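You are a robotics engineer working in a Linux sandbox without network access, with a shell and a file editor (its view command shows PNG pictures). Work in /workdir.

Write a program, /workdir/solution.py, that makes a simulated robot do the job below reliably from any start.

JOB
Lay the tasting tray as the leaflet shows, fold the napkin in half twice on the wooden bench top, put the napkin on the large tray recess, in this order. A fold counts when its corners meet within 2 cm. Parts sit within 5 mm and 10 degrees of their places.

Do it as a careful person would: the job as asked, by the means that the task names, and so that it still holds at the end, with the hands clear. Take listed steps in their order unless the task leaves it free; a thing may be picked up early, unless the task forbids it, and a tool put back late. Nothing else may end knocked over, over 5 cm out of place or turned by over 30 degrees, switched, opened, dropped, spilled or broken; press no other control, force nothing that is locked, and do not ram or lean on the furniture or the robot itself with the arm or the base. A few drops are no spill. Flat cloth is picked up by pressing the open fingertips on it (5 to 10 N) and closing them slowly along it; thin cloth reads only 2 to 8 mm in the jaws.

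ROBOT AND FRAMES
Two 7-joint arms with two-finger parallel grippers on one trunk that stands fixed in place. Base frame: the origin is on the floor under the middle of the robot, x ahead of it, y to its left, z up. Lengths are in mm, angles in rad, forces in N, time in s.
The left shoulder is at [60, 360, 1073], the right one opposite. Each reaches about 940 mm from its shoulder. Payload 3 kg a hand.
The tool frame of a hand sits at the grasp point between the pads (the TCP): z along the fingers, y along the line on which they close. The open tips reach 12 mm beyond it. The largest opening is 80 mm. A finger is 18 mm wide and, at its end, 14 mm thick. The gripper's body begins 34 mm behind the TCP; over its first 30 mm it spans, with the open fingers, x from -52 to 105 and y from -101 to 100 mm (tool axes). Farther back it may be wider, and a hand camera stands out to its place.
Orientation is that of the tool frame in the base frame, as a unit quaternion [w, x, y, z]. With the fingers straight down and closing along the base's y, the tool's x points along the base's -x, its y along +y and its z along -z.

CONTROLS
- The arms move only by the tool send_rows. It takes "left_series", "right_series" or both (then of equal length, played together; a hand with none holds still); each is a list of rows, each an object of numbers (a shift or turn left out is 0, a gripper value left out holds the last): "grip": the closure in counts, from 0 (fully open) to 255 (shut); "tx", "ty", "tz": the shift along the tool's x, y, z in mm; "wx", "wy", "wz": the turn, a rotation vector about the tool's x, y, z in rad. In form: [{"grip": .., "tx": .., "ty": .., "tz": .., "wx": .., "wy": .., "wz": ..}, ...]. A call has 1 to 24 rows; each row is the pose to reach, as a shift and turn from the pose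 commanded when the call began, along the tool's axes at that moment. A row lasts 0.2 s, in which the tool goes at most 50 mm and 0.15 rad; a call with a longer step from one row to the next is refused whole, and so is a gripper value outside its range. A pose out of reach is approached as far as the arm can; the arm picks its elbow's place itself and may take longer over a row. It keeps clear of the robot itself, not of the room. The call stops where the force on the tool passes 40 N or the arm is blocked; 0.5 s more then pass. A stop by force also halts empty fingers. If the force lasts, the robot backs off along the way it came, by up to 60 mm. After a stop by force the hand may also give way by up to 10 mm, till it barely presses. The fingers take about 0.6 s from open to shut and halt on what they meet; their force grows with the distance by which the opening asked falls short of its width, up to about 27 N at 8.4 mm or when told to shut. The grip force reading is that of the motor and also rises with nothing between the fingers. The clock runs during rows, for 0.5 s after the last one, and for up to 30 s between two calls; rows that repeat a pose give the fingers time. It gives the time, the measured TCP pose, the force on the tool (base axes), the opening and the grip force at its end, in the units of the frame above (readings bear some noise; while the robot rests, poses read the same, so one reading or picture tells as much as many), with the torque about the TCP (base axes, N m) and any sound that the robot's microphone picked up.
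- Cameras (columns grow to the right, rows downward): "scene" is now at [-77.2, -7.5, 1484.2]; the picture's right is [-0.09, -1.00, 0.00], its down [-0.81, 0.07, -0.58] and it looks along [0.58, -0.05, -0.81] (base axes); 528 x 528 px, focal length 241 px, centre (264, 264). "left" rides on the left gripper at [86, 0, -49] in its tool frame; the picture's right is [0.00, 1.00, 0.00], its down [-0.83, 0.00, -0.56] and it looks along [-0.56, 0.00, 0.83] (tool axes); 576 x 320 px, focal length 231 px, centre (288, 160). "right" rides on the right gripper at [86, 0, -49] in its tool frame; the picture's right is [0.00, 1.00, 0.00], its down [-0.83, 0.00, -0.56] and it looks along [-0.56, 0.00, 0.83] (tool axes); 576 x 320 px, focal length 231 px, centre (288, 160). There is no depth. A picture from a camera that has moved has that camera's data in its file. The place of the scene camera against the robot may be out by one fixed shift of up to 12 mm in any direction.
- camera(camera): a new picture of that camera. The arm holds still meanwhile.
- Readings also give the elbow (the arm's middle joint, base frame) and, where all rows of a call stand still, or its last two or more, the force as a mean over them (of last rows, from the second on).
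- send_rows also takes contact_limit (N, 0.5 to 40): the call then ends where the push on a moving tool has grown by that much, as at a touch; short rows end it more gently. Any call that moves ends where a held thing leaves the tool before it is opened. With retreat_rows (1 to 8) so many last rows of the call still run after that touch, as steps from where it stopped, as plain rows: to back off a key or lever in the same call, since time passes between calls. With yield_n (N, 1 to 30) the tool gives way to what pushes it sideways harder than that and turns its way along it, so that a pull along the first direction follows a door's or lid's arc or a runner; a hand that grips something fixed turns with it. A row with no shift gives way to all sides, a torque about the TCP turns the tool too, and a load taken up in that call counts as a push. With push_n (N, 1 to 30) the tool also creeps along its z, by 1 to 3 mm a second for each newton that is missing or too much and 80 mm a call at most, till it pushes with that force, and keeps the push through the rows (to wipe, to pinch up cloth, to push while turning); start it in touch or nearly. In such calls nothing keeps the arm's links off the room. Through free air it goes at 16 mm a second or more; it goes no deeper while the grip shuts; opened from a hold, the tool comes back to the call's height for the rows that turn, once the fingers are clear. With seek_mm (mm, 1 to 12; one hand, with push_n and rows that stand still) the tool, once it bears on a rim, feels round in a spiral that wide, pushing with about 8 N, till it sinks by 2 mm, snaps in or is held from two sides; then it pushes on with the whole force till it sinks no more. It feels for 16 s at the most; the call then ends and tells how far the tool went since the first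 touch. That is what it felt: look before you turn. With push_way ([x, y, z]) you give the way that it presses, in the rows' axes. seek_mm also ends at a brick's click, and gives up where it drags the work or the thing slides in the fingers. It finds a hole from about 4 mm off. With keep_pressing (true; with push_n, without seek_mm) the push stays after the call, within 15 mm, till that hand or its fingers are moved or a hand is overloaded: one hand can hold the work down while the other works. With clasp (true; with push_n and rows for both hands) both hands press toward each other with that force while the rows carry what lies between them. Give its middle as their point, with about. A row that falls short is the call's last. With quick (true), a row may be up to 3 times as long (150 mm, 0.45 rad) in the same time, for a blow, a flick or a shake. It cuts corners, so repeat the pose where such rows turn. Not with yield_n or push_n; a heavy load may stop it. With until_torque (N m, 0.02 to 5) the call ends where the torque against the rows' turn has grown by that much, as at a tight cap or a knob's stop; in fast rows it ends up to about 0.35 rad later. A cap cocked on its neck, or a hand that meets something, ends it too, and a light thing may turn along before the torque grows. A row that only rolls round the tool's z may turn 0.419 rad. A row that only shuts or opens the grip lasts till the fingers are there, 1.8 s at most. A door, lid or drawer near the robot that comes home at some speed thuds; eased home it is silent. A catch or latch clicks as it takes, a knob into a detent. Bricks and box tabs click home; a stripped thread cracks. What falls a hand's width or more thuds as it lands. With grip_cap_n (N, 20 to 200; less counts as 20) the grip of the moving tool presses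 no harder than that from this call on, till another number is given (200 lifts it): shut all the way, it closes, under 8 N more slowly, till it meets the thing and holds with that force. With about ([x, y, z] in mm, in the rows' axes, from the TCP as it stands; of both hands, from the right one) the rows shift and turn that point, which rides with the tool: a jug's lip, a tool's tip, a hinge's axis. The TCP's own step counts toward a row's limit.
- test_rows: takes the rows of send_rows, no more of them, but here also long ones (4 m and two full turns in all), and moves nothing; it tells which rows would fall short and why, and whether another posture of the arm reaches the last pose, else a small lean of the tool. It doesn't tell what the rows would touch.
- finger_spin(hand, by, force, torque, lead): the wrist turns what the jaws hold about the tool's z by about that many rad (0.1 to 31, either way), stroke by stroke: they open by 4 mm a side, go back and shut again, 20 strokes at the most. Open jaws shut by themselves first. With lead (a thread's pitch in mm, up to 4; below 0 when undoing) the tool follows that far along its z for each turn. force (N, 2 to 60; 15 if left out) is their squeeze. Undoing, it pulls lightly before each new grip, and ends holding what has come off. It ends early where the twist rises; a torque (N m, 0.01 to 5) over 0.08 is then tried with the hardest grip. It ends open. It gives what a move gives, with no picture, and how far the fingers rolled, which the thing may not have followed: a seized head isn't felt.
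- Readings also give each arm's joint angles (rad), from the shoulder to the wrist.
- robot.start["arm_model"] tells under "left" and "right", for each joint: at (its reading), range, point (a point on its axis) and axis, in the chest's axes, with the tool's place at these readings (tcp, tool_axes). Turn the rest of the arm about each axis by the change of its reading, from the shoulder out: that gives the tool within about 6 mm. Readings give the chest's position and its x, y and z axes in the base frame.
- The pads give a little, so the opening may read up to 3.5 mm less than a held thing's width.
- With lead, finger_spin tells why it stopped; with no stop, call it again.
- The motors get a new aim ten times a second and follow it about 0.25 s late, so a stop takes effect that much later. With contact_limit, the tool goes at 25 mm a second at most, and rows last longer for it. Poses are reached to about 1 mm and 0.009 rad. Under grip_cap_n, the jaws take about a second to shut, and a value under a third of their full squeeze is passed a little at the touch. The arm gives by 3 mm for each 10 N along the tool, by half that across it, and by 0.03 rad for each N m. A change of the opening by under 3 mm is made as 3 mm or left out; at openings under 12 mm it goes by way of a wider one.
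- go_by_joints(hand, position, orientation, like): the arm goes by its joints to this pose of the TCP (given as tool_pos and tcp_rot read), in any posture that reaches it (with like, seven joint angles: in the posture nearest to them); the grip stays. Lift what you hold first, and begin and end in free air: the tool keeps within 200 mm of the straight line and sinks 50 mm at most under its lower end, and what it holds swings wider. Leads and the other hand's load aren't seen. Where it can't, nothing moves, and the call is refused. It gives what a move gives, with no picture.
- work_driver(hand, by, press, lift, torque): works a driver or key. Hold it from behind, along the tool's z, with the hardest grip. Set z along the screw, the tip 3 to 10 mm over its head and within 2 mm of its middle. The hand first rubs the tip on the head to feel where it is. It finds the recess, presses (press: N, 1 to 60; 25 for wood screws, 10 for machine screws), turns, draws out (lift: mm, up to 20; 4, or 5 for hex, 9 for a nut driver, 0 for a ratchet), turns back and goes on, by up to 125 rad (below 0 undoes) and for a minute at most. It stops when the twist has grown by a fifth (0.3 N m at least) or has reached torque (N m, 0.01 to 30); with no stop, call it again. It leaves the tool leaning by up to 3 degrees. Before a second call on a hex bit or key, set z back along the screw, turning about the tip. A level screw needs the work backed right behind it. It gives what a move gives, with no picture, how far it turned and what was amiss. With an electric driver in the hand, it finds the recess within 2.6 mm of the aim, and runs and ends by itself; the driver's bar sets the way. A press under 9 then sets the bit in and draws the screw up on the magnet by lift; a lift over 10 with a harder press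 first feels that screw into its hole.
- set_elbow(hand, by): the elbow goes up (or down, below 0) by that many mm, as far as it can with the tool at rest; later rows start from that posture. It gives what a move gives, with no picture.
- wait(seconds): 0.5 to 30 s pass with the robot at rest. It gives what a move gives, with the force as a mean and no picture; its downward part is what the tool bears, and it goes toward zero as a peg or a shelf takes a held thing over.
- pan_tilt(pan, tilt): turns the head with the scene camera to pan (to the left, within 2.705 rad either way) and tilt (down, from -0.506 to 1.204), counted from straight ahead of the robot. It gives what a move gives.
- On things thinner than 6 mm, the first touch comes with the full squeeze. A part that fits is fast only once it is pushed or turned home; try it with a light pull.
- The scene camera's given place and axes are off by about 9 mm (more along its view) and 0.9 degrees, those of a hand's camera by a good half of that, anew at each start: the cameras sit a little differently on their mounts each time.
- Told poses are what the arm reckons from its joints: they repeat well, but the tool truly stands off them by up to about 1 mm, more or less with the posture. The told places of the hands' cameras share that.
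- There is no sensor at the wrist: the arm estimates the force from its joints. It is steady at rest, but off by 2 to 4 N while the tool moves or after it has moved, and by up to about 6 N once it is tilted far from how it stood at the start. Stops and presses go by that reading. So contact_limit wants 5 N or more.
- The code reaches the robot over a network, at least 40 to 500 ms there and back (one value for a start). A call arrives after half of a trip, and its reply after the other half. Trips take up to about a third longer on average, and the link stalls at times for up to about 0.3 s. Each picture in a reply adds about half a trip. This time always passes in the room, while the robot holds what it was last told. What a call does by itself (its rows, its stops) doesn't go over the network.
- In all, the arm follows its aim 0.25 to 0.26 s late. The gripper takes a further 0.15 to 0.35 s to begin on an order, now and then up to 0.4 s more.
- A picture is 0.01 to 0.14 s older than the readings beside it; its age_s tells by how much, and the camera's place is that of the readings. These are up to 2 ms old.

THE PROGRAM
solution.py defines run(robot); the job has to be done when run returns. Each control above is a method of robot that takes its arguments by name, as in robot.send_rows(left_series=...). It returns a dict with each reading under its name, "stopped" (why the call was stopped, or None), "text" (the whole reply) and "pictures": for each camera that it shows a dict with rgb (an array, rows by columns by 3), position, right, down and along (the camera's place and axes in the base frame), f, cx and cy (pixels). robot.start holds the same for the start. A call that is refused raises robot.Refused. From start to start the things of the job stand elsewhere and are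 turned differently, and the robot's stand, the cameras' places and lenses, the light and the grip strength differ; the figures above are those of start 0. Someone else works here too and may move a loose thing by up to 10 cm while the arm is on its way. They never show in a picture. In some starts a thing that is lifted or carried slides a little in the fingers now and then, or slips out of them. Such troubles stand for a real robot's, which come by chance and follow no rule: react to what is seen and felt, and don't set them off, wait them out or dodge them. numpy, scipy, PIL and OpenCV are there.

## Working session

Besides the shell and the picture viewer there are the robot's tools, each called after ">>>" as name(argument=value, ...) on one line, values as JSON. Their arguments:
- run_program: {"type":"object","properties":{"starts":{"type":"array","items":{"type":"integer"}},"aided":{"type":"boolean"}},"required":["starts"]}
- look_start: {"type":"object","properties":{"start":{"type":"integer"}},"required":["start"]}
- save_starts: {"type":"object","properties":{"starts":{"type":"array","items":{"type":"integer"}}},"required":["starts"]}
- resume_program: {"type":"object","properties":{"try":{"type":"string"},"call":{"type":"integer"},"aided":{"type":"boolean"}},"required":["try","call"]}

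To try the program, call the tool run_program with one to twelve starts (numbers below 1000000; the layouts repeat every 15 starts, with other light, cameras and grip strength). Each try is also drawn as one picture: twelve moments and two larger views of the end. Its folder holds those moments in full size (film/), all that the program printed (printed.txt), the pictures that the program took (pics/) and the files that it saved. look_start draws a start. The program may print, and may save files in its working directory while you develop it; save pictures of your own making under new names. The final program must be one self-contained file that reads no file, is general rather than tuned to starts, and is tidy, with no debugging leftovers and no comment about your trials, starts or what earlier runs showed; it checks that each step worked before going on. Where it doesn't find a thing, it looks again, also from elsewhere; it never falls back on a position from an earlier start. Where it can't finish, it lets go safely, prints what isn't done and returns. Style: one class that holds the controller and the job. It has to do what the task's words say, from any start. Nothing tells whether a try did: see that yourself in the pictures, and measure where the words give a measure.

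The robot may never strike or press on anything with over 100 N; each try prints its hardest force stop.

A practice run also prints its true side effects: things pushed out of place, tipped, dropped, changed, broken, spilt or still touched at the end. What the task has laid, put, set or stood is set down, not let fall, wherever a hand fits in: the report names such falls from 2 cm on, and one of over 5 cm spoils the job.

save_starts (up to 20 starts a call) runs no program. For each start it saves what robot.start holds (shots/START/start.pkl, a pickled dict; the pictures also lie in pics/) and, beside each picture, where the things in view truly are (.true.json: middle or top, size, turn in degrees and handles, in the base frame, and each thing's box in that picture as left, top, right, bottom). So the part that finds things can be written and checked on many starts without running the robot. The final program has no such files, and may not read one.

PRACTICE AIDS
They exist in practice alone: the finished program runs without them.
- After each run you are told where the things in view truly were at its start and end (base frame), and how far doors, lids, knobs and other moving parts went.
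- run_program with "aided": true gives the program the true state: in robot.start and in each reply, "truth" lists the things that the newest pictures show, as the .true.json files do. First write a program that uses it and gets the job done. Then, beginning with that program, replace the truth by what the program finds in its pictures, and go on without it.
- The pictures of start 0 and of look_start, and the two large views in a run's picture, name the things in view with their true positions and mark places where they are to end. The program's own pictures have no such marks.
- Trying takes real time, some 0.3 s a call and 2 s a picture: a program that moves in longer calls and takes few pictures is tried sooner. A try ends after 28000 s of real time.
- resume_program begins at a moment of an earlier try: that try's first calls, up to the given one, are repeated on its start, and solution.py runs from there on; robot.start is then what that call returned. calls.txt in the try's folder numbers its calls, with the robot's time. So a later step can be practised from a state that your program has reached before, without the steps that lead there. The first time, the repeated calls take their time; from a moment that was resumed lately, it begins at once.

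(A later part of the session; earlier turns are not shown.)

```bash
cd /workdir/dev; for s in 46 47 48 49 50 51 52 53 56 57 58 59; do echo "== $s"; sed -n '1,/MARK LAID/p' /workdir/runs/063_start$s/log.txt | grep -E "NOTE|TROUBLE|HOLD|seated .* False|pick .* False|card before|SHORT|HIGH|search" | cut -c1-110 | tr '\n' ';'; echo; done; sed -n 55,66p p4_parts.py; sed -n 290,315p p4_parts.py; cat p1_motion.py
```

```text
== 46
33 search card;331   card before release [  66.7 -100.1   33.5] 22 [ 60.8 -99.8  47.3];
== 47
30 search card;310 TROUBLE the card did not get to its place in the fingers;310 NOTE the card did not get to its place in the fingers;310   card before release [53.8 46.3  3.6] 94 [35.6 18.7 79.9];
== 48
28 search card;315   card before release [ 66.7 -99.5  33.7] 18 [  62.4 -100.2   46.7];
== 49
28 search card;338   card before release [  68.2 -100.8   34.4] 18 [ 63.1 -99.4  48.6];462 seated card False [ 1.5 -0.6 -1.5] 0.74 err [ 0.3  0.6 -2.6] yaw -0 tilt 0/6;
== 50
36 search card;332 seated pistachio False [1.7 1.3 0.8] 0.85 err [ 2.1  0.1 -1.1] yaw -1 tilt 7/6;470   card before release [  66.4 -102.6   31.9] 18 [  57.7 -101.4   63.5];477   HOLD changed card [-0.  -1.   9.2] [-0.  -1.  27.4];
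== 51
28 search card;387   card before release [ 67.5 -99.8  33.3] 18 [ 63.6 -99.8  46.7];
== 52
28 search card;320 TROUBLE the card did not get to its place in the fingers;320 NOTE the card did not get to its place in the fingers;320   card before release [84.3 35.9  8.5] 90 [36.9  9.3 80.9];
== 53
30 search card;418   card before release [ 67.  -97.8  33.3] 18 [ 63.3 -99.1  45.7];554 seated outer fork False [ 1.5 -0.5 -3. ] 0.57 err [ 0.7 -0.  -2.8] yaw 1 tilt 0/1;
== 56
30 search card;319   card before release [  67.5 -101.    33.8] 17 [ 62.8 -99.4  47. ];
== 57
27 search card;327   card before release [ 67.8 -99.2  33.8] 17 [  63.3 -100.    46.6];
== 58
32 search card;258   HOLD changed raspberry [0.  0.6 6.1] [ 0.   0.6 13.2];472   card before release [ 67.1 -99.   33.3] 18 [  59.8 -100.2   55.8];478   HOLD changed card [0.  0.1 8.6] [ 0.   0.1 19.2];
== 59
28 search card;347   card before release [ 68.  -99.   33.5] 18 [  63.6 -100.6   46.9];411 search outer fork;473 seated outer fork False [-0.4 -0.3 -1.8] 0.66 err [-0.5  0.9 -0.8] yaw 2 tilt 0/3;
    # ------------------------------------------------------------------ finding the parts

    # Half sizes and edge radius of what is fitted: a whole cake, a fork's handle, the card's paper.
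    SHAPES = {"cake": ((21.0, 21.0, 17.0), 4.0), "fork": ((38.0, 5.8, 6.0), 2.0), "card": ((0.6, 44.0, 27.8), 0.3),
              "fallen card": ((27.5, 44.0, 0.6), 0.3)}
    # The height of that shape's middle above what the part stands on.
    STANCE = {"cake": 17.0, "fork": 6.0, "card": 38.8, "fallen card": 2.2}
    CAKES = ("lemon", "raspberry", "pistachio", "chocolate")

    def new_part(self, name, place, yaw):
        kind = "cake" if name in self.CAKES else name
        return Record(name=name, kind=kind, place=np.array(place, float), rot=self.turn("z", yaw), support=0.0)
        card = self.new_part("card", self.onto_tray(view, best[1]), best[2])
        card = self.fit_part(card, [view], np.array([8, 8, 0.5, 0.3, 0.3, 15]))
        return card if best[0] > 0.48 and card.support > 0.45 else None

    def fallen_card(self, view, near, reach):
        """The card if it has toppled and lies flat or leans on something, or None; its x runs from its foot to its top."""
        cell, best = 2.0, (0.0, near, np.eye(3))
        for (height, slope), yaw in itertools.product(((2, 0), (15, 22)), range(0, 360, 10)):
            middle, rot = self.over_bench(near, height), self.turn("z", yaw) @ self.turn("y", -slope)
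            patch, points = (middle + self.grid((-more - 46, -more - 52), (more + 38, more + 52), cell, 0.0)
                             @ self.turn("z", yaw).T for more in (0, reach))
            ways = patch - view.place
            local = (view.place + ways * ((middle - view.place) @ rot[:, 2]) / (ways @ rot[:, 2:]) - middle) @ rot
            scores = self.matches(view, points, self.card_pattern(local[..., 1], local[..., 0]))
            row, column = np.unravel_index(np.argmax(scores), scores.shape)
            if scores[row, column] > best[0]:
                best = (scores[row, column], points[row + 23, column + 26], rot)
        card = self.new_part("fallen card", best[1], 0)
        card.rot = best[2]
        card = self.fit_part(card, [view], self.LYING_SLACK[card.kind], (8, 5, 3, 2), card.rot)
        return card if best[0] > 0.55 and card.support > 0.82 else None

    def find_card(self, view, near, reach=110):
        """The card in a picture, standing or not, or None."""
        card = self.standing_card(view, near, reach)
        return card if card and card.support > 0.72 else self.fallen_card(view, near, reach) or card
    # ------------------------------------------------------------------ geometry

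    @staticmethod
    def turn(axis, degrees):
        """The rotation matrix about an axis, given as a letter or a vector."""
        axis = np.eye(3)["xyz".index(axis)] if isinstance(axis, str) else np.asarray(axis, float)
        return cv2.Rodrigues(axis / np.linalg.norm(axis) * np.radians(degrees))[0]

    @classmethod
    def facing(cls, yaw=0.0, pitch=0.0, roll=0.0):
        """A tool orientation. At zero the fingers point down and the camera is on the robot's side;
        pitch swings the fingers away from the camera, roll swings them along the closing line."""
        return cls.turn("z", yaw) @ cls.turn("y", -pitch) @ cls.turn("x", roll) @ np.diag([-1.0, 1.0, -1.0])

    @staticmethod
    def unit(vector):
        vector = np.asarray(vector, float)
        return vector / np.maximum(np.linalg.norm(vector, axis=-1, keepdims=True), 1e-9)

    @staticmethod
    def wrap(degrees, period=360.0):
        return (degrees + period / 2) % period - period / 2

    @staticmethod
    def heading(vector):
        return float(np.degrees(np.arctan2(vector[1], vector[0])))

    # ------------------------------------------------------------------ kinematics

    def forward(self, hand, angles):
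        """The tool's pose at these joint angles, and a point and the axis of each joint."""
        arm = self.model[hand]
        rot, shift = np.eye(3), np.array(self.state["chest position"], float)
        points, axes = np.zeros((7, 3)), np.zeros((7, 3))
        for i in range(7):
            point, axis = np.array(arm["point"][i]), np.array(arm["axis"][i])
            points[i], axes[i] = rot @ point + shift, rot @ axis
            rot = rot @ cv2.Rodrigues(axis * (angles[i] - arm["at"][i]))[0]
            shift = points[i] - rot @ point
        return rot @ np.array(arm["tcp"]) + shift, rot @ np.array(arm["tool_axes"]).T, points, axes

    def posture(self, hand, place, rot, seed=None):
        """Joint angles with the elbow up that reach a pose well inside the limits, or None."""
        low, high = np.array(self.model[hand]["range"]).T + np.array([[0.1], [-0.1]])
        low[3] = 0.62
        if seed is None:
            starts = [np.r_[self.EASY_POSTURE[:6], wrist] for wrist in np.linspace(low[6], high[6], 7)[1::2]]
            starts.sort(key=lambda q: -np.trace(self.forward(hand, q)[1].T @ rot))
        else:
            starts = [np.array(seed, float)]
        pull = np.array([0.0, 0.0, 1.0, 0.0, 0.5, 0.0, 0.0])
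        for angles in starts[:2]:
            for step in range(60):
                here, frame, points, axes = self.forward(hand, angles)
                error = np.r_[(place - here) / 300, cv2.Rodrigues(rot @ frame.T)[0].ravel()]
                if step > 12 and np.linalg.norm(error) < 0.002:
                    return angles
                jacobian = np.r_[np.cross(axes, here - points).T / 300, axes.T]
                stuck = ((angles <= low) | (angles >= high)) & ((jacobian.T @ error > 0) == (angles >= high))
                jacobian[:, stuck] = 0
                inverse = jacobian.T @ np.linalg.inv(jacobian @ jacobian.T + 0.002 * np.eye(6))
                change = inverse @ error
                if step < 12:
                    change -= 0.3 * (np.eye(7) - inverse @ jacobian) @ (pull * angles)
                angles = np.clip(angles + change * min(1.0, 0.5 / (np.abs(change).max() + 1e-9)), low, high)
        return None

    # ------------------------------------------------------------------ moving

    def pose(self, hand):
        w, x, y, z = self.state[hand + "_tcp_rot"]
        return np.array(self.state[hand + "_tool_pos"], float), Rotation.from_quat([x, y, z, w]).as_matrix()

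    def gap(self, hand):
        return float(self.state[hand + "_finger_gap"])

    def joints(self, hand):
        return np.array(self.state[hand + "_joint angles"], float)

    def call(self, control, **arguments):
        """Runs a control, keeps its readings and tells whether it ran to its end."""
        self.state = getattr(self.robot, control)(**arguments)
        return not self.state["stopped"]

    @staticmethod
    def counts(gap):
        return float(np.clip(255 * (1 - gap / 80), 0, 255))

    def elbow_drift(self, hand):
        """Along straight moves the elbow drifts to the side, where it may meet the trunk."""
        angles = self.joints(hand)
        return abs(angles[2] * np.sin(angles[1]))

    def follow(self, paths, step=38.0, swing=0.12, **options):
        """Takes one or both hands through lists of poses, in step with each other, and tells whether they
        got to the end. A pose is (place, orientation) or (place, orientation, finger gap)."""
        trail = {hand: [] for hand in paths}
        last = {hand: self.pose(hand) for hand in paths}
        for poses in zip(*paths.values()):
            legs = {hand: (np.asarray(pose[0], float) - last[hand][0],
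                           Rotation.from_matrix(last[hand][1].T @ pose[1]).as_rotvec())
                    for hand, pose in zip(paths, poses)}
            count = 1 + int(max(max(np.linalg.norm(d) / step, np.linalg.norm(w) / swing) for d, w in legs.values()))
            for hand, pose in zip(paths, poses):
                (place, rot), (shift, spin) = last[hand], legs[hand]
                trail[hand] += [(place + shift * t, rot @ cv2.Rodrigues(spin * t)[0], *pose[2:])
                                for t in np.arange(1, count + 1) / count]
                last[hand] = (np.asarray(pose[0], float), pose[1])
        total = len(next(iter(trail.values())))
        for batch in np.array_split(np.arange(total), -(-total // 22)):
            series = {}
            for hand in paths:
                if not options and self.elbow_drift(hand) > 0.35:
                    self.call("set_elbow", hand=hand, by=150)
                place, rot = self.pose(hand)
                rows = []
                for index in batch:
                    there, frame, *gap = trail[hand][index]
                    values = np.r_[rot.T @ (there - place), Rotation.from_matrix(rot.T @ frame).as_rotvec()]
                    rows.append(dict(zip(("tx", "ty", "tz", "wx", "wy", "wz"), values.tolist())))
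                    if gap:
                        rows[-1]["grip"] = self.counts(gap[0])
                series[hand + "_series"] = rows
            if not self.call("send_rows", **series, **options):
                return False
            for hand in paths:
                (place, rot), (there, frame, *_) = self.pose(hand), trail[hand][batch[-1]]
                if np.linalg.norm(there - place) > 10 or Rotation.from_matrix(rot.T @ frame).magnitude() > 0.1:
                    return False
        return True

    def line(self, hand, place, rot=None, **options):
        """A straight move; tells whether it ran to its end."""
        return self.follow({hand: [(place, self.pose(hand)[1] if rot is None else rot)]}, **options)

    def settle(self, hand, place, rot, within=0.5):
        """Takes out what is left of the error after a move."""
        for _ in range(3):
            here, frame = self.pose(hand)
            if np.linalg.norm(place - here) < within and Rotation.from_matrix(frame.T @ rot).magnitude() < 0.007:
                return
            self.line(hand, place, rot, step=10)

    def set_gap(self, hand, gap, rows=1, **options):
        gaps = np.linspace(self.gap(hand), gap, rows + 1)[1:]
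        return self.call("send_rows", **{hand + "_series": [{"grip": self.counts(g)} for g in gaps]}, **options)

    def jump(self, hand, place, rot, seed=None):
        """A move by the joints through free air, into the posture with the elbow up."""
        place = np.asarray(place, float)
        angles = self.posture(hand, place, rot, seed)
        if angles is None:
            return False
        x, y, z, w = Rotation.from_matrix(rot).as_quat().tolist()
        try:
            return self.call("go_by_joints", hand=hand, position=place.tolist(), orientation=[w, x, y, z],
                             like=angles.tolist())
        except self.robot.Refused:
            return False

    def hand_boxes(self, gap):
        """The fingers, body and camera as boxes (low corner, high corner) in the tool's frame."""
        boxes = [((-52, -101, -140), (45, 101, -34)), ((0, -32, -140), (106, 32, -34))]
        for top, end, thick in ((-6, self.TIP, 14), (-12, -6, 18), (-18, -12, 22), (-34, -18, 30)):
            boxes += [((-10, gap / 2, top), (10, gap / 2 + thick, end)), ((-10, -gap / 2 - thick, top), (10, -gap / 2, end))]
        return np.array(boxes, float)

    def hand_depth(self, rot, gap=80.0, boxes=slice(None)):
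        """How far the lowest point of the hand lies below the TCP."""
        low, high = np.moveaxis(self.hand_boxes(gap)[boxes], 1, 0)
        return float(np.maximum(-low * rot[2], -high * rot[2]).sum(1).max())

    def clearance(self, place, rot, gap, points):
        """The least distance from the hand to any of the points; below zero where one is inside it."""
        if len(points) == 0:
            return np.inf
        low, high = np.moveaxis(self.hand_boxes(gap), 1, 0)
        local = ((points - place) @ rot)[:, None]
        outside = np.maximum(low - local, local - high)
        return float((np.linalg.norm(np.maximum(outside, 0), axis=-1) + np.minimum(outside.max(-1), 0)).min())

    def crowds(self, hand, place, rot):
        """Whether a hand at this pose would come too close to the other one."""
        there, frame = self.pose("right" if hand == "left" else "left")
        points = np.array([point for low, high in self.hand_boxes(80)[:3]
                           for point in itertools.product(*np.linspace(low, high, 5).T)])
        return self.clearance(place, rot, 80, there + points @ frame.T) < 15

    def travel(self, hand, place, rot):
        """Takes an empty hand to a pose, passing above all that stands on the bench."""
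        place = np.asarray(place, float)
        if self.posture(hand, place, rot) is None or self.crowds(hand, place, rot):
            return False
        here, frame = self.pose(hand)
        ceiling = (self.bench if self.tray is not None else place[2] - 300) + 85
        floor = ceiling + max(self.hand_depth(rot), self.hand_depth(frame))
        spin = self.posture(hand, place, rot, self.joints(hand))
        near = (spin is not None and np.linalg.norm(place - here) < 250 and self.elbow_drift(hand) < 0.3
                and np.abs(spin - self.joints(hand)).max() < 1.2)
        floor += 0 if near else 35
        above = [np.r_[point[:2], max(point[2], floor)] for point in (here, place)]
        if near:
            return self.follow({hand: [(above[0], frame), (above[1], rot), (place, rot)]})
        if here[2] < floor - 1:
            self.line(hand, above[0], frame)
        if not self.jump(hand, above[1], rot):
            return False
        return above[1][2] < place[2] + 1 or self.line(hand, place, rot)

    def park(self, hand):
        """Takes a hand out of the other one's way."""
        home = np.array([430.0, 560.0 if hand == "left" else -450.0, 1030.0])
        if np.linalg.norm(self.pose(hand)[0] - home) > 20 and not self.travel(hand, home, self.facing()):
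            self.follow({hand: [(np.r_[self.pose(hand)[0][:2], home[2]], self.pose(hand)[1]), (home, self.facing())]})

    def take_turn(self, hand):
        self.park("right" if hand == "left" else "left")
```

```bash
cd /workdir/dev; for r in /workdir/runs/057_start* /workdir/runs/063_start*; do grep -E "MARK (strip|tail|far|f2 released|f2 done)" $r/log.txt | awk -v r=$(basename $r) '/MARK strip/{s=$0} /MARK tail/{t=$4} /MARK far/{f=$0} /f2 released/{rel=$0} /f2 done/{print r, "tail", t; sub(/.*MARK /,"",s); print "   ", s; sub(/.*MARK /,"",rel); print "   ", rel; sub(/.*MARK /,"",$0); print "   ", $0}'; done | sed -E 's/ +/ /g'
```

```text
057_start30 tail 24
 strip 1.8 len 291 over 17 sides 77 73 292,77,5 -17,78,-6 -21,71,-11 290,73,3
 f2 released [2 4 4 6 6 6] 292,77,5 291,75,5 291,71,7 289,73,2
 f2 done seen 4 [2 4 4 4 5 5] 292,76,4 291,75,5 291,71,6 290,73,2
057_start31 tail 20
 strip 1.4 len 290 over 18 sides 78 77 292,80,3 -17,78,-5 -12,77,-3 295,66,1
 f2 released [ 6 7 8 14 17 17] 293,79,2 295,81,8 288,80,6 296,65,1
 f2 done seen 3 [ 5 6 8 15 17 18] 293,80,2 296,82,6 288,82,5 297,66,1
057_start32 tail 25
 strip 2.7 len 290 over 11 sides 78 77 -15,79,-17 -8,77,-17 293,77,1 286,79,4
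 f2 released [ 5 8 8 10 16 18] 300,78,5 286,75,13 299,76,1 292,78,5
 f2 done seen 8 [ 4 8 8 10 16 16] 301,78,4 287,75,11 300,76,1 293,78,4
057_start33 tail 24
 strip 1.1 len 287 over 16 sides 77 75 293,78,6 -19,79,-6 -21,77,-11 290,77,1
 f2 released [2 4 4 5 5 5] 293,78,4 288,78,4 288,77,6 290,77,1
 f2 done seen 5 [3 3 4 4 5 5] 293,78,3 288,79,3 289,77,5 291,77,1
057_start34 tail 29
 strip 1.9 len 289 over 16 sides 78 77 -20,78,-15 286,78,2 293,77,1 -9,79,-22
 f2 released [ 4 7 7 8 13 15] 293,75,1 279,80,1 286,78,1 280,76,3
 f2 done seen 16 [ 2 6 6 9 15 15] 294,75,1 280,79,1 286,78,1 280,79,3
057_start35 tail 25
 strip 1.6 len 288 over 15 sides 78 76 -16,75,-14 290,77,6 284,72,17 -16,79,-13
 f2 released [ 5 6 10 10 10 11] 294,69,8 289,77,5 287,76,9 298,74,8
 f2 done seen 10 [ 4 6 9 9 11 12] 294,70,6 289,77,3 288,77,7 299,74,5
057_start38 tail 27
 strip 2.2 len 290 over 16 sides 78 78 289,78,4 286,79,5 -15,78,-17 -13,81,-11
 f2 released [ 2 3 9 10 11 12] 291,78,3 288,79,3 284,82,10 283,84,10
 f2 done seen 12 [ 2 3 7 8 9 10] 291,79,3 289,79,3 285,82,8 284,85,7
057_start39 tail 26
 strip 0.5 len 289 over 20 sides 77 74 291,69,3 -17,79,-10 -24,80,-9 286,75,3
 f2 released [ 5 7 8 9 9 10] 290,69,1 287,77,5 294,78,1 286,75,1
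 f2 done seen 9 [ 5 7 7 9 10 11] 289,69,2 287,78,5 293,79,2 285,75,2
057_start41 tail 27
 strip 1.1 len 290 over 16 sides 78 77 290,78,9 -15,78,-11 -16,76,-15 286,71,7
 f2 released [4 4 4 4 6 7] 291,78,6 287,76,6 286,73,8 288,73,4
 f2 done seen 3 [3 4 4 5 5 6] 291,77,4 287,76,5 286,73,6 289,72,3
057_start42 tail 27
 strip 1.8 len 289 over 16 sides 77 77 294,78,6 -14,75,-1 -15,76,-17 288,78,1
 f2 released [ 6 7 8 8 8 12] 294,78,5 282,77,3 287,74,8 288,78,1
 f2 done seen 5 [ 5 6 6 7 7 11] 294,78,4 283,77,3 287,75,6 288,78,1
057_start44 tail 27
 strip 1.5 len 289 over 19 sides 78 78 289,78,8 -21,76,-10 -17,77,-13 288,77,1
 f2 released [2 2 3 5 7 7] 280,80,6 281,81,7 278,80,7 280,78,1
 f2 done seen 4 [1 2 3 4 5 6] 281,80,4 281,81,5 279,81,6 280,78,1
063_start46 tail 22
 strip 3.5 len 289 over 15 sides 74 75 -12,70,-19 -14,77,-5 290,76,1 287,78,1
 f2 released [ 5 7 10 11 13 14] 287,80,12 287,84,9 293,74,1 287,78,1
 f2 done seen 9 [ 2 6 9 9 12 13] 288,82,9 288,84,8 293,74,1 288,78,1
063_start47 tail 30
 strip 2.7 len 284 over 15 sides 76 76 -17,76,-18 285,76,1 288,77,1 -15,76,-13
 f2 released [2 3 4 6 7 9] 277,75,4 282,76,1 285,77,1 279,75,3
 f2 done seen 4 [3 3 4 5 6 9] 277,78,3 283,77,1 286,78,1 281,77,3
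063_start48 tail 28
 strip 1.6 len 287 over 16 sides 77 75 293,77,5 -14,78,-10 -17,73,-17 288,74,1
 f2 released [3 6 6 6 6 8] 284,78,2 279,75,4 283,71,5 280,74,1
 f2 done seen 4 [3 5 6 6 6 8] 284,78,2 279,75,4 282,71,4 279,75,1
063_start49 tail 30
 strip 2.5 len 289 over 16 sides 77 78 -12,76,-21 287,78,1 287,76,11 -17,79,-13
 f2 released [ 6 11 12 15 19 25] 267,76,16 287,77,1 286,75,12 281,79,11
 f2 done seen 7 [ 3 7 7 14 20 20] 270,79,9 288,77,1 289,77,4 283,80,5
063_start50 tail 30
 strip 0.3 len 291 over 15 sides 76 77 289,79,5 285,77,3 -12,69,-22 -17,78,-9
 f2 released [4 4 6 7 7 9] 290,78,4 285,76,2 284,74,9 286,79,5
 f2 done seen 4 [4 4 5 5 5 6] 290,78,3 285,76,2 286,75,7 286,79,4
063_start51 tail 32
 strip 1.3 len 285 over 16 sides 76 75 288,76,2 -15,77,-19 -17,77,-14 284,77,2
 f2 released [ 3 4 5 8 9 12] 287,76,2 275,77,3 278,78,2 283,76,2
 f2 done seen 10 [ 3 4 5 8 9 12] 287,76,2 275,77,3 278,78,2 283,76,2
063_start52 tail 25
 strip 3.7 len 286 over 14 sides 79 78 290,77,2 -11,75,-14 -22,75,-10 285,77,8
 f2 released [ 6 7 7 11 12 16] 292,77,2 282,75,8 296,71,3 288,78,6
 f2 done seen 16 [ 6 6 6 11 11 15] 293,76,2 283,75,7 296,71,3 288,78,5
063_start53 tail 24
 strip 0.7 len 288 over 16 sides 77 76 -12,79,-11 -8,77,-15 290,77,6 288,78,6
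 f2 released [ 2 2 4 7 9 10] 290,79,8 286,78,14 291,76,6 290,78,6
 f2 done seen 7 [ 2 3 3 8 9 10] 291,79,6 287,79,13 292,76,4 290,79,4
063_start56 tail 30
 strip 1.4 len 284 over 10 sides 78 77 288,77,5 -14,79,-19 -12,78,-21 290,72,1
 f2 released [2 5 7 7 7 9] 288,77,3 287,76,4 282,74,5 290,71,1
 f2 done seen 11 [ 1 5 6 6 7 10] 288,77,2 287,77,3 282,76,4 290,71,1
063_start57 tail 24
 strip 2.0 len 289 over 16 sides 76 74 291,77,8 -17,77,0 -16,77,-15 291,78,1
 f2 released [ 4 5 5 6 6 11] 292,77,7 289,79,6 290,78,12 291,78,1
 f2 done seen 5 [4 4 4 4 4 7] 292,77,5 290,80,4 291,79,8 292,78,1
063_start58 tail 24
 strip 1.2 len 292 over 19 sides 78 76 297,78,6 -17,80,-5 -17,78,-10 296,76,1
 f2 released [3 3 4 4 6 6] 297,78,4 294,82,4 295,79,6 296,76,1
 f2 done seen 5 [3 3 3 4 5 6] 297,78,3 295,81,3 295,79,5 297,76,1
063_start59 tail 22
 strip 1.4 len 289 over 18 sides 79 78 293,81,5 -18,79,-5 -18,78,-6 291,75,1
 f2 released [1 3 3 6 7 7] 293,81,3 293,81,4 291,79,5 291,75,1
 f2 done seen 3 [2 2 4 6 7 7] 293,81,2 292,81,4 290,80,4 290,75,1
```

```bash
cd /workdir/dev; grep -n "card" /workdir/runs/063_start47/log.txt | cut -c1-170; grep -E "route card|pick card|carried card" /workdir/runs/063_start*/log.txt | cut -c15-140 | awk '{printf "%s\n", $0}' | sed -E 's/ +/ /g' | head -50
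```

```text
1:30 search card
22:279 inspect card [627.9 268.6 778.6] 0.86 err [-0.   0.6  0.1] yaw 0 tilt 0/0
23:301 pick card right True cost 3.0 [0.  0.1 8.5] pitch -24 lean 17 gap 1.6 26.1
24:301   route card 68 top 42  cpu 0.7
26:310   carried card 0.0 err [-15.1 -27.3  62.9] yaw -2 tilt 94/17
27:310 TROUBLE the card did not get to its place in the fingers
28:310 NOTE the card did not get to its place in the fingers
29:310   card before release [53.8 46.3  3.6] 94 [35.6 18.7 79.9]
30:335 inspect card [ 865.9 -150.3  751.4] 0.80 err [ 5.9  0.7 -0.6] yaw 0 tilt 94/5
33:366 pick card right True cost 2.2 [-33.5   0.   14.5] pitch 8 lean 0 gap 11.2 16.6
34:366   route card 42 top 24  cpu 0.5
35:377   carried card 11.2 err [-6.7 -0.7  1.6] yaw -0 tilt 94/0
37:428 inspect card [618.1 165.  778.7] 0.91 err [-0.8  1.   0.2] yaw 0 tilt 0/1
39:448 pick card right True cost 0.0 [0.  0.7 9.7] pitch 0 lean 17 gap 1.6 26.0
40:448   route card 59 top 42  cpu 0.6
41:458   carried card 1.6 err [-0.6  0.5 -1.1] yaw 0 tilt 17/17
42:491 seated card True [0.6 0.3 0.9] 0.86 err [-0.7  1.   0.5] yaw 0 tilt 0/0
59:607 seated card True [-0.   0.1 -0.2] 0.59 err [-1.1  1.6 -0.6] yaw 0 tilt 0/1
154:1186 seated card True [ 0.2 -0.   0.2] 0.69 err [-1.   1.4 -0.1] yaw 1 tilt 0/1
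063_start46/log.txt:303 pick card right True cost 13.0 [-0. -0. 9.3] pitch 0 lean 21 gap 1.8 21.6
063_start46/log.txt:303 route card 65 top 42 cpu 0.6
063_start46/log.txt:314 carried card 1.8 err [-0.4 -0.2 0.8] yaw -0 tilt 21/21
063_start47/log.txt:301 pick card right True cost 3.0 [0. 0.1 8.5] pitch -24 lean 17 gap 1.6 26.1
063_start47/log.txt:301 route card 68 top 42 cpu 0.7
063_start47/log.txt:310 carried card 0.0 err [-15.1 -27.3 62.9] yaw -2 tilt 94/17
063_start47/log.txt:366 pick card right True cost 2.2 [-33.5 0. 14.5] pitch 8 lean 0 gap 11.2 16.6
063_start47/log.txt:366 route card 42 top 24 cpu 0.5
063_start47/log.txt:377 carried card 11.2 err [-6.7 -0.7 1.6] yaw -0 tilt 94/0
063_start47/log.txt:448 pick card right True cost 0.0 [0. 0.7 9.7] pitch 0 lean 17 gap 1.6 26.0
063_start47/log.txt:448 route card 59 top 42 cpu 0.6
063_start47/log.txt:458 carried card 1.6 err [-0.6 0.5 -1.1] yaw 0 tilt 17/17
063_start48/log.txt:282 pick card right True cost 1.0 [-0. -0.1 9. ] pitch -8 lean 17 gap 1.7 18.0
063_start48/log.txt:282 route card 68 top 43 cpu 0.7
063_start48/log.txt:293 carried card 1.7 err [ 0.6 -0.4 -1.4] yaw 1 tilt 17/17
063_start49/log.txt:310 pick card right True cost 0.0 [0. 0.3 9.1] pitch 0 lean 17 gap 1.7 19.7
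063_start49/log.txt:310 route card 57 top 43 cpu 0.6
063_start49/log.txt:319 carried card 1.7 err [-0.3 0.9 0.3] yaw -1 tilt 17/17
063_start50/log.txt:420 pick card right True cost 0.0 [-0. -1. 9.2] pitch 0 lean 17 gap 1.7 23.8
063_start50/log.txt:420 route card 61 top 42 cpu 0.7
063_start50/log.txt:432 carried card 1.7 err [-4.5 1.5 17.4] yaw -0 tilt 17/17
063_start51/log.txt:357 pick card right True cost 0.0 [0. 0. 8.1] pitch 0 lean 17 gap 1.9 19.2
063_start51/log.txt:357 route card 59 top 43 cpu 0.7
063_start51/log.txt:367 carried card 1.9 err [ 0.4 0.2 -0.1] yaw 0 tilt 17/17
063_start52/log.txt:312 pick card right True cost 12.0 [-0. -0.2 9.2] pitch 0 lean 17 gap 1.7 17.8
063_start52/log.txt:312 route card 59 top 42 cpu 0.6
063_start52/log.txt:320 carried card 0.0 err [-43. -26.3 58.3] yaw 0 tilt 90/17
063_start53/log.txt:390 pick card right True cost 0.0 [0. 0.1 9. ] pitch 0 lean 17 gap 1.7 20.1
063_start53/log.txt:390 route card 59 top 43 cpu 0.7
063_start53/log.txt:401 carried card 1.7 err [ 0.7 -1.3 -1.3] yaw -0 tilt 17/17
063_start56/log.txt:288 pick card right True cost 1.0 [0. 0.9 8.5] pitch -8 lean 17 gap 1.6 17.4
063_start56/log.txt:288 route card 63 top 42 cpu 0.7
063_start56/log.txt:298 carried card 1.6 err [-0.3 0.8 -0.2] yaw 0 tilt 17/17
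063_start57/log.txt:301 pick card right True cost 0.0 [0. 0.6 8.8] pitch 0 lean 17 gap 1.7 17.1
063_start57/log.txt:301 route card 60 top 42 cpu 0.7
063_start57/log.txt:310 carried card 1.7 err [ 0.1 -1.7 -1.1] yaw 0 tilt 17/17
063_start58/log.txt:426 pick card right True cost 0.0 [0. 0.1 8.6] pitch 0 lean 17 gap 1.6 23.8
063_start58/log.txt:426 route card 61 top 42 cpu 0.6
063_start58/log.txt:437 carried card 1.6 err [-2.9 -2.5 8.2] yaw -0 tilt 17/17
063_start59/log.txt:322 pick card right True cost 0.0 [-0. -0.3 8.5] pitch 0 lean 17 gap 1.6 18.7
063_start59/log.txt:322 route card 63 top 42 cpu 0.6
063_start59/log.txt:333 carried card 1.6 err [-0.2 -0.8 -0.3] yaw -0 tilt 17/17
```

```bash
cd /workdir/dev; cat e_d.py; cat mr.py; cat fake.py; cat dd.py; grep -n "" /workdir/runs/063_start52/calls.txt | sed -n '150,200p' | cut -c1-110; cat p0_head.py; cat p3_tray.py | head -30
```

```text
class Dr(Dev):
    dropped = False
    def note(self, t): self.log('NOTE', t)
    def carry(self, slot, hand, hold, place, rot):
        if slot == 'card' and not self.dropped:
            self.dropped = True
            here, frame = self.pose(hand)
            way = self.route(slot, hand, hold, place, rot)
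            k = int(self.tray[0] * 10 + 1) % 4
            n = int(len(way) * (0.12, 0.25, 0.4, 0.55)[k])
            hs = ndimage.maximum_filter1d([s[2] for s, _ in way], 5)
            self.follow({hand: [(np.r_[s[:2], h], r) for (s, r), h in zip(way[:n + 1], hs)]}, step=30)
            p, R = self.pose(hand); back = self.held_part(hand, self.loose[slot], hold).rot[:, 0] * [1, 1, 0]
            self.log('DROP', k, p)
            self.follow({hand: [(p + 4 * back, R, 6), (p + 8 * back, R, 6), (p + 25 * back - [0, 0, 10], R, 6), (p + 45 * back - [0, 0, 10], R, 6)]}, step=30)
            self.set_gap(hand, 0)
            raise self.Trouble('dropped on purpose')
        super().carry(slot, hand, hold, place, rot)
    def truth_of(self, part):
        if part.kind != 'fallen card': return super().truth_of(part)
        T = [t for t in self.last_truth if 'card' in t['name']]
        if not T: return ''
        t = T[0]
        return 'FALLEN err %s yaw %.0f/%.0f slope %.0f/%.0f' % (part.place - 5.7 * part.rot[:, 0] - t['centre'], self.heading(part.rot[:, 0]), t['yaw'] + 90, np.degrees(np.arcsin(part.rot[2, 0])), 90 - t['tilt'])
    def stand_card_up(self, turn):
        self.log('STAND'); super().stand_card_up(turn)
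    def holding(self, hand, part):
        ok = super().holding(hand, part)
        if 'card' in part.kind and self.dropped and hand == 'left': self.shoot(hand); self.log('  holding', ok, self.gap(hand), [(t['centre'], t['tilt'], t['yaw']) for t in self.last_truth if 'card' in t['name']])
        return ok


def run(robot):
    j = Dr(robot)
    try:
        for view in j.calibrate():
            j.note_parts(view)
        for slot in j.CAKES + ("card",):
            if slot not in j.loose: j.search_for(slot)
        for slot in j.CAKES:
            if j.to_tray(j.loose[slot].place)[1] > 100: j.lay(slot)
        j.log('CAKES')
        j.lay('card')
        j.log('DONE')
    except Exception:
        j.log(traceback.format_exc())
    j.dump()
# mr.py MARKER e_x.py RUN... : dev build for resume_program at the (last) log line of each RUN that holds MARKER (RUN@call gives the call)
import sys,pickle,base64,glob,build,os,re
S=[]
for run in sys.argv[3:]:
    run,*at=run.split('@')
    d='/workdir/runs/'+run
    D=pickle.load(open(d+'/dump.pkl','rb')); D.pop('shots'); D.pop('extra',None)
    calls=[(int(l.split()[0]),float(l.split()[1]),l.split()[3]) for l in open(d+'/calls.txt') if l[0].isdigit()]
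    if at: c=[x for x in calls if x[0]==int(at[0])][0]
    else:
        t=float([l for l in open(d+'/log.txt') if re.search(sys.argv[1],l)][-1].split()[0])
        c=[x for x in calls if x[1]<t+0.9][-1]
    S.append((c[1],D)); print(run,c)
src=build.source().rstrip('\n')+'\n'+open('e_log.py').read()+open('e_cloth.py').read()+'''
import base64
def resumed(robot, cls=None):
    S = pickle.loads(base64.b64decode(%r))
    D = min(S, key=lambda s: abs(s[0] - robot.start['clock']))[1]
    robot.start.setdefault('arm_model', D['model'])
    j = (cls or Cl)(robot)
    j.mount, j.tray, j.wood, j.laid = D['mount'], D['tray'], D['wood'], D['laid']
    j.more = dict(D.get('more', {}))
    for k, v in j.more.items(): setattr(j, k, v)
    return j
'''%base64.b64encode(pickle.dumps(S)).decode()+open(sys.argv[2]).read()
open('/workdir/solution.py','w').write(src); compile(src,'s','exec')
# a kinematic stand-in for the robot, to check reach and code paths of the napkin moves offline
import sys
from dd import *
from scipy.spatial.transform import Rotation as Ro
class Fake(J):
    def __init__(s, run):
        j,V=dump(run); J.__init__(s,N(start=dict(start),Refused=KeyError)); s.mount,s.tray,s.wood=j.mount,j.tray,j.wood
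        s.state=dict(start); s.V=V; s.bad=0
    def put(s,h,p,R,tag=''):
        q=s.posture(h,p,R,s.joints(h)) if tag!='jump' else None
        if q is None: q=s.posture(h,p,R)
        if q is None: s.bad+=1; print('  UNREACH',h,p.round(),'yaw %.0f'%(s.heading(R[:,1])-90),'lean %.0f'%np.degrees(np.arccos(-R[2,2]))); q=s.joints(h)
        x,y,z,w=Ro.from_matrix(R).as_quat(); s.state[h+'_tool_pos']=p; s.state[h+'_tcp_rot']=[w,x,y,z]; s.state[h+'_joint angles']=q
    def apart(s):
        # least distance between hand boxes (sampled), and between wrist/forearm axes
        P=[]
        (pl,Rl),(pr,Rr)=s.pose('left'),s.pose('right')
        pts=np.concatenate([np.stack(np.meshgrid(*[np.linspace(a,b,6) for a,b in zip(*bx)]),-1).reshape(-1,3) for bx in s.hand_boxes(3)])
        d=min(s.clearance(pl,Rl,3,pr+pts@Rr.T),s.clearance(pr,Rr,3,pl+pts@Rl.T))
        for h in s.HANDS:
            t,R,pt,ax=s.forward(h,s.joints(h)); c=[pt[3],pt[5],t-R[:,2]*225,t-R[:,2]*120]
            P.append(np.concatenate([np.linspace(a,b,8) for a,b in zip(c,c[1:])]))
        return d,np.linalg.norm(P[0][:,None]-P[1],axis=-1).min()
    def call(s,control,**a):
        s.state['stopped']=None
        if control=='go_by_joints':
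            w,x,y,z=a['orientation']; s.put(a['hand'],np.array(a['position']),Ro.from_quat([x,y,z,w]).as_matrix(),'jump')
        if control=='send_rows':
            B={h:s.pose(h) for h in s.HANDS if h+'_series' in a}; n=len(a[next(iter(B))+'_series']); worst=[1e9,1e9]; lean={h:0 for h in B}
            for i in range(n):
                for h,(p,R) in B.items():
                    r=a[h+'_series'][i]; g=lambda *k:np.array([r.get(x,0.) for x in k])
                    if i%3==2 or i==n-1: s.put(h,p+R@g('tx','ty','tz'),R@Ro.from_rotvec(g('wx','wy','wz')).as_matrix()); lean[h]=max(lean[h],np.degrees(np.arccos(min(1,-s.pose(h)[1][2,2]))))
                    if 'grip' in r: s.state[h+'_finger_gap']=max(2,80*(1-r['grip']/255)); s.state[h+'_grasp_force']=20*(r['grip']>250)
                if i%3==2 or i==n-1: worst=np.minimum(worst,s.apart())
            if worst[0]<-5 or worst[1]<185: print('   near',np.round(worst),{h:(round(lean[h]),s.pose(h)[0].round().tolist()) for h in B})
        return True
    def C(s,tip,yaw): return N(tip=np.array(tip,float),inward=s.level(yaw),sure=True,clean=True,opening=90,blunt=0,index=0)
    def shoot(s,h): return None
    def see_corner(s,h,near,yaw):
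        s.set_gap(h,80); s.look_at(h,s.over_bench(near,0),230,yaw,-15,(0,10,20,30,40)); return s.C(near-(25 if s.stage!='f2' else 35)*s.level(yaw),yaw)
    def hanging_shape(s):
        top=s.pose('left')[0]
        for yaw in (112,52,82):
            s.shot=False; s.look_at("right", s.over_bench(top, 220), 280, yaw, 70, (0, -8)); 
            if not s.shot: print('  NO VIEW',yaw)
        return np.array([top+[x*h/90+s.off[0],y*h/90+s.off[1],h-s.length] for h in range(0,120,3) for x in(-30,0,30) for y in(-30,0,30)])
    def shoot(s,h): s.shot=True
    def stretch(s,most):
        (l,R),r=s.pose('left'),s.pose('right')[0]; s.line('left',r+s.unit(l-r)*(most-45),R); return s.span()
    def rim_hold(s,o): return s.C(o.points.mean(0)+[-50,0],s.ry)
    def napkin_outline(s,*a): return True
    def near_corners(s,o,yaw):
        if yaw<-60: return [s.C(s.from_tray((x,190,0))[:2],0) for x in (80,-72)]
        return [s.C(s.spot(s.lane,s.t,a),0) for a in (152,-152)]
    def rectangle(s,o): return N(middle=o.points.mean(0),yaw=s.sq,long=160)
if __name__=='__main__':
  for run in sys.argv[1:]:
    f=Fake(run); v=[v for v in f.V if 'survey' in v.tag] or [v for v in f.V if v.hand=='left']
    J.find_lane(f,v[0]); TL=f.from_tray((0,212.5,0))[1]; print(run,'lane',f.lane.origin,f.brink.origin,'TL %.0f'%TL); f.stage=''
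    o=N(points=np.array([f.lane.origin+[140,-40]]))
    for f.length,f.ry,f.off,f.t in ((260,0,(60,60),-30),(400,-170,(-60,-60),30)):
        print('fold1',f.length); f.take_turn('left'); f.first_fold(o)
    f.t=0; print('fold2'); f.take_turn('left'); f.stage='f2'; f.second_fold(o)
    f.sq=10; c=np.array([f.brink.origin[0]+178,TL+145]); print('carry'); f.carry_napkin(N(points=c+np.array([f.level(a)*78 for a in range(0,360,5)])))
import build,pickle,numpy as np,cv2,glob
from tl import *
from types import SimpleNamespace as N
np.set_printoptions(precision=1,suppress=True,linewidth=170)
J=build.module()['TastingJob']
start=pickle.load(open('/workdir/shots/0/start.pkl','rb'))
def dump(run):
    d=pickle.load(open(sorted(glob.glob('/workdir/runs/'+run))[-1]+'/dump.pkl','rb'))
    j=J(N(start=start,Refused=KeyError)); j.mount=d['mount']; j.tray=d['tray']; j.wood=d['wood']; j.extra=d.get('extra')
    V=[]
    for i,s in enumerate(d['shots']):
        v=j.as_view(s['hand'],s['pic'],s['tool'],s['gap']); v.truth=s['truth']; v.tag=s['tag']; v.index=i; v.clock=s['clock']; v.tray=s['tray']; v.other=s['other']; V.append(v)
    return j,V
def zoom(v,box=None,s=3):
    im=v.rgb.astype(np.uint8)
    im=cv2.resize(im,None,fx=s,fy=s,interpolation=cv2.INTER_CUBIC)
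    return im
def dots(im,px,s,c,r=1):
    for p in np.reshape(px,(-1,2)):
        if np.isfinite(p).all(): cv2.circle(im,(int(round((p[0]+.5)*s)),int(round((p[1]+.5)*s))),r,c,-1)
150:150 257.9 s send_rows
151:151 258.7 s send_rows
152:152 259.6 s send_rows
153:153 264.7 s send_rows
154:154 266.7 s send_rows
155:155 268.4 s send_rows
156:156 269.4 s send_rows
157:157 271.7 s send_rows
158:158 271.9 s camera
159:159 274.6 s send_rows
160:160 274.8 s camera
161:161 275.9 s send_rows
162:162 278.9 s go_by_joints
163:163 281.7 s go_by_joints
164:164 281.9 s camera
165:165 286.1 s send_rows
166:166 286.2 s camera
167:167 291.2 s go_by_joints
168:168 292.7 s send_rows
169:169 296.2 s go_by_joints
170:170 297.3 s send_rows
171:171 297.5 s camera
172:172 299.5 s send_rows
173:173 300.4 s send_rows
174:174 302.1 s send_rows
175:175 302.9 s send_rows
176:176 307.4 s send_rows
177:177 310.4 s send_rows
178:178 311.6 s wait
179:179 314.9 s send_rows
180:180 318.0 s send_rows
181:181 319.6 s send_rows
182:182 319.8 s camera
183:183 320.1 s camera
184:184 321.3 s send_rows
185:185 322.6 s send_rows
186:186 324.2 s send_rows
187:187 325.1 s send_rows
188:188 328.0 s go_by_joints
189:189 328.2 s camera
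190:190 330.4 s send_rows
191:191 330.6 s camera
192:192 333.2 s send_rows
193:193 333.4 s camera
194:194 335.1 s send_rows
195:195 338.3 s go_by_joints
196:196 339.3 s send_rows
197:197 339.5 s camera
198:198 342.5 s send_rows
199:199 342.7 s camera
200:200 344.5 s send_rows
"""Lays the tasting tray, spreads and folds the napkin, and puts it in the large recess.

Lengths are in mm and angles in degrees, in the robot's base frame unless said otherwise.
"""
import itertools
from types import SimpleNamespace as Record

import cv2
import numpy as np
from scipy import ndimage
from scipy.optimize import least_squares
from scipy.spatial import cKDTree
from scipy.spatial.transform import Rotation


class TastingJob:
    """The controller of both arms, what the cameras find, and the steps of the job."""

    class Trouble(Exception):
        """A step did not go as planned."""

    HANDS = ("left", "right")
    UP = np.array([0.0, 0.0, 1.0])
    CAMERA_IN_TOOL = np.array([86.0, 0.0, -49.0])
    TIP = 12.0
    WRIST_SENSE = {"left": 1, "right": -1}
    EASY_POSTURE = np.array([0.0, 0.2, 0.0, 1.9, 0.0, 1.1, 0.0])

    def __init__(self, robot):
        self.robot = robot
        self.setbacks = (self.Trouble, robot.Refused, ValueError, IndexError)
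        self.state = robot.start
        self.model = robot.start["arm_model"]
        self.mount = {hand: np.zeros(6) for hand in self.HANDS}
        self.wood = {}
        self.tray = None
        self.loose = {}
        self.laid = {}
        self.lane = None

    # ------------------------------------------------------------------ the tray

    # In the tray's frame, x runs to its back, y to its left, and z is zero on the floor of the hollows.
    TRAY_HALF = np.array([110.0, 212.5])
    TRAY_BASE = 8.7
    TRAY_DEPTH = 3.6
    # Each hollow's middle and half sizes, named by what the leaflet puts there.
    HOLLOWS = {"napkin": (0.0, 102.3, 102.0, 102.0),
               "lemon": (12.0, -43.0, 23.0, 23.0), "raspberry": (12.0, -109.1, 23.0, 23.0),
               "pistachio": (-58.1, -43.0, 23.0, 23.0), "chocolate": (-58.1, -109.1, 23.0, 23.0),
               "card": (78.2, -100.1, 5.3, 45.9),
               "inner fork": (-22.0, -159.2, 66.9, 7.8), "outer fork": (-22.0, -193.3, 66.9, 7.8)}

    def from_tray(self, points, tray=None):
        tray = self.tray if tray is None else tray
        return np.asarray(points, float) @ self.turn("z", tray[3]).T + tray[:3]

    def to_tray(self, points):
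        return (np.asarray(points, float) - self.tray[:3]) @ self.turn("z", self.tray[3])

    @property
    def bench(self):
        return self.tray[2] - self.TRAY_BASE

    def search_tray(self, view, height):
        """The tray's rough pose (x, y, z, yaw) in a picture, and how well it matches."""
        cell = 3.0
        middle = self.on_level(view, view.centre, height)
        points = self.grid(middle[:2] - [350, 520], middle[:2] + [400, 520], cell, height)
        pixels = self.project(view, points)
```

```bash
cd /workdir/dev; sed -n '/inspect card/,/MARK LAID/p' /workdir/runs/057_start34/log.txt | cut -c1-170 | head -40; sed -n 250,292p p4_parts.py; sed -n 104,160p p4_parts.py
```

```text
289 inspect card [592.9  82.1 777.8] 0.96 err [-0.1 -1.  -0.7] yaw -0 tilt 0/0
307 pick card right True cost 0.0 [-0.  -0.2  8.9] pitch 0 lean 17 gap 1.7 26.3
307   route card 57 top 42  cpu 0.6
316   carried card 1.7 err [-0.4  0.2 -1.7] yaw 0 tilt 17/17
336   card before release [ 69.8 -99.   38. ] 18 [ 64.7 -99.8  50. ]
349 seated card False [0.4 0.  0. ] 0.01 err [23.3  1.1  9.3] yaw -0 tilt 56/0
357 search card
385 Traceback (most recent call last):
  File "solution.py", line 2462, in run
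    j.lay_tray(j.calibrate())
    ~~~~~~~~~~^^^^^^^^^^^^^^^
  File "solution.py", line 1431, in lay_tray
    self.lay(slot)
    ~~~~~~~~^^^^^^
  File "solution.py", line 1391, in lay
    part = self.inspect(slot)
  File "solution.py", line 2308, in inspect
    p = super().inspect(slot); self.log('inspect', slot, p.place, '%.2f' % p.support, self.truth_of(p)); return p
  File "solution.py", line 962, in inspect
    self.search_for(slot)
    ~~~~~~~~~~~~~~~^^^^^^
  File "solution.py", line 2310, in search_for
    self.log('search', slot); super().search_for(slot)
                              ~~~~~~~~~~~~~~~~~~^^^^^^
  File "solution.py", line 916, in search_for
    raise self.Trouble(f"the {slot} is not in sight")
<run_path>.TastingJob.Trouble: the card is not in sight

385 MARK LAID

    @staticmethod
    def card_pattern(left, up):
        """The tones of the card's front at points that lie so far left of and above the paper's middle."""
        pattern = np.zeros(left.shape + (3,), np.float32)
        pattern[(np.abs(left) < 44) & (np.abs(up) < 27.8)] = (-0.02, 0.18, 0.05)
        pattern[(np.abs(left) < 44) & (np.abs(up + 33.8) <= 6)] = (-0.01, -0.05, -0.2)
        for y, z, tone in ((35.7, 3.2, (-0.15, -0.2, 0.0)), (-5.8, 3.2, (0.3, 0.12, -0.25)),
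                           (35.7, -11.1, (-0.24, 0.03, -0.1)), (-5.8, -11.1, (0.08, -0.12, -0.9))):
            pattern[(np.abs(left - y) < 4.1) & (np.abs(up - z) < 4.1)] = tone
        return cv2.GaussianBlur(pattern, (0, 0), 0.7)

    def matches(self, view, points, pattern):
        """How well a pattern of tones fits at each place of a plane of points. The napkin counts as bare bench."""
        if not hasattr(view, "plain"):
            view.plain = self.tones(view) * (view.clear * (1 - self.likeness(view, "napkin")))[..., None]
        seen = self.sample(view.plain, self.project(view, points))
        return sum(weight * cv2.matchTemplate(np.ascontiguousarray(seen[..., k]), np.ascontiguousarray(pattern[..., k]),
                                              cv2.TM_CCOEFF_NORMED) for k, weight in enumerate((0.45, 0.3, 0.25)))

    def standing_card(self, view, near, reach):
        """The card if it stands facing the camera, or None; its x runs away from the reader."""
        cell = 2.0
        left, up = np.meshgrid(np.arange(-52, 52.1, cell), np.arange(-36, 36.1, cell))
        pattern = self.card_pattern(left, up)
        window = self.bench_window(4.0, self.bench + self.STANCE["card"], near, reach)
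        middle, (deep, wide) = window.mean((0, 1)), np.ptp(window[..., :2], axis=(0, 1)) / 2
        strip = np.stack(np.broadcast_arrays(0.0, np.arange(-wide - 52, wide + 52, cell)[None, :], up[:, :1]), -1)
        best = (0.0, middle, 0)
        for yaw in range(-48, 49, 12):
            rot = self.turn("z", yaw)
            extent = abs(deep * rot[0, 0]) + abs(wide * rot[1, 0])
            for depth in np.arange(-extent, extent, 5.0):
                points = middle + (strip + [depth, 0, 0]) @ rot.T
                if (points[0, 0] - view.place) @ rot[:, 0] < 40:
                    continue
                scores = self.matches(view, points, pattern)[0]
                column = int(np.argmax(scores))
                if scores[column] > best[0]:
                    best = (scores[column], points[len(up) // 2, column + left.shape[1] // 2], yaw)
        card = self.new_part("card", self.onto_tray(view, best[1]), best[2])
        card = self.fit_part(card, [view], np.array([8, 8, 0.5, 0.3, 0.3, 15]))
        return card if best[0] > 0.48 and card.support > 0.45 else None
    def fit_part(self, part, views, slack, reaches=(5, 3, 2), frame=None):
        """A part with its pose fitted to its outline in the pictures. slack gives how far it may well be
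        shifted along, and turned about, the axes of frame. Its support is the share of the outline seen."""
        frame = np.eye(3) if frame is None else frame
        fitted = Record(**vars(part))
        values = np.zeros(6)
        top = np.array([0, 0, self.SHAPES["cake"][0][2] + 0.8])

        def posed(values):
            return part.place + frame @ values[:3], cv2.Rodrigues(frame @ np.radians(values[3:]))[0] @ part.rot

        for index, reach in enumerate(reaches):
            edges, marks, total = [], [], 0
            for view in views:
                points, pixels, normals = self.outline(view, fitted)
                if len(points) == 0:
                    continue
                scale = max(1.0, view.f / np.linalg.norm(fitted.place - view.place) / 1.3)
                span = np.ceil(reach * scale) if index < len(reaches) - 1 else reach
                likeness = self.likeness(view, part.name)
                offsets, slopes = self.edge_offsets(view, pixels, normals, span, likeness, -1)
                good = slopes > 0.08
                if part.name == "chocolate":
                    good &= ~self.shows_tray_wood(view, pixels + 3 * normals)
                if index == len(reaches) - 1:
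                    offsets, slopes = self.edge_offsets(view, pixels, normals, span, np.sqrt(view.smooth), 0)
                    good = (slopes > 0.25) & (self.sample(likeness, pixels - 3.5 * normals) > 0.25)
                total += np.sum(self.sample(view.clear, pixels + (span + 1) * normals) > 0.99)
                edges.append((view, points[good], (pixels + offsets[:, None] * normals)[good], normals[good]))
                ring = self.pearls(view, fitted) if part.kind == "cake" else None
                if ring is not None:
                    marks.append((view, ring))

            def misses(values):
                place, rot = posed(values)
                return np.concatenate([np.zeros(0)] + [
                    np.sum((self.project(view, place + points @ rot.T) - found) * normals, 1)
                    for view, points, found, normals in edges])

            def residuals(values):
                place, rot = posed(values)
                rings = [np.tile(self.project(view, place + rot @ top) - ring, 20 if part.name == "chocolate" else 6)
                         for view, ring in marks]
                return np.concatenate([misses(values), *rings, np.tile(0.7 * values / slack, 4)])

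            values = least_squares(residuals, values, loss="cauchy", f_scale=reach / 2.5, max_nfev=25).x
            fitted.place, fitted.rot = posed(values)
            fitted.support = float(np.sum(np.abs(misses(values)) < 1.3) / max(total, 15))
            fitted.pearls = len(marks)
        return fitted

    def onto_tray(self, view, place):
        """A place reckoned for a part on the bench, put right along the line of sight if it is on the tray."""
        raised = self.on_level(view, self.project(view, place), place[2] + self.TRAY_BASE)
        return raised if (np.abs(self.to_tray(raised)[:2]) < self.TRAY_HALF).all() else place

    def bench_window(self, cell, height, near=None, reach=150):
```

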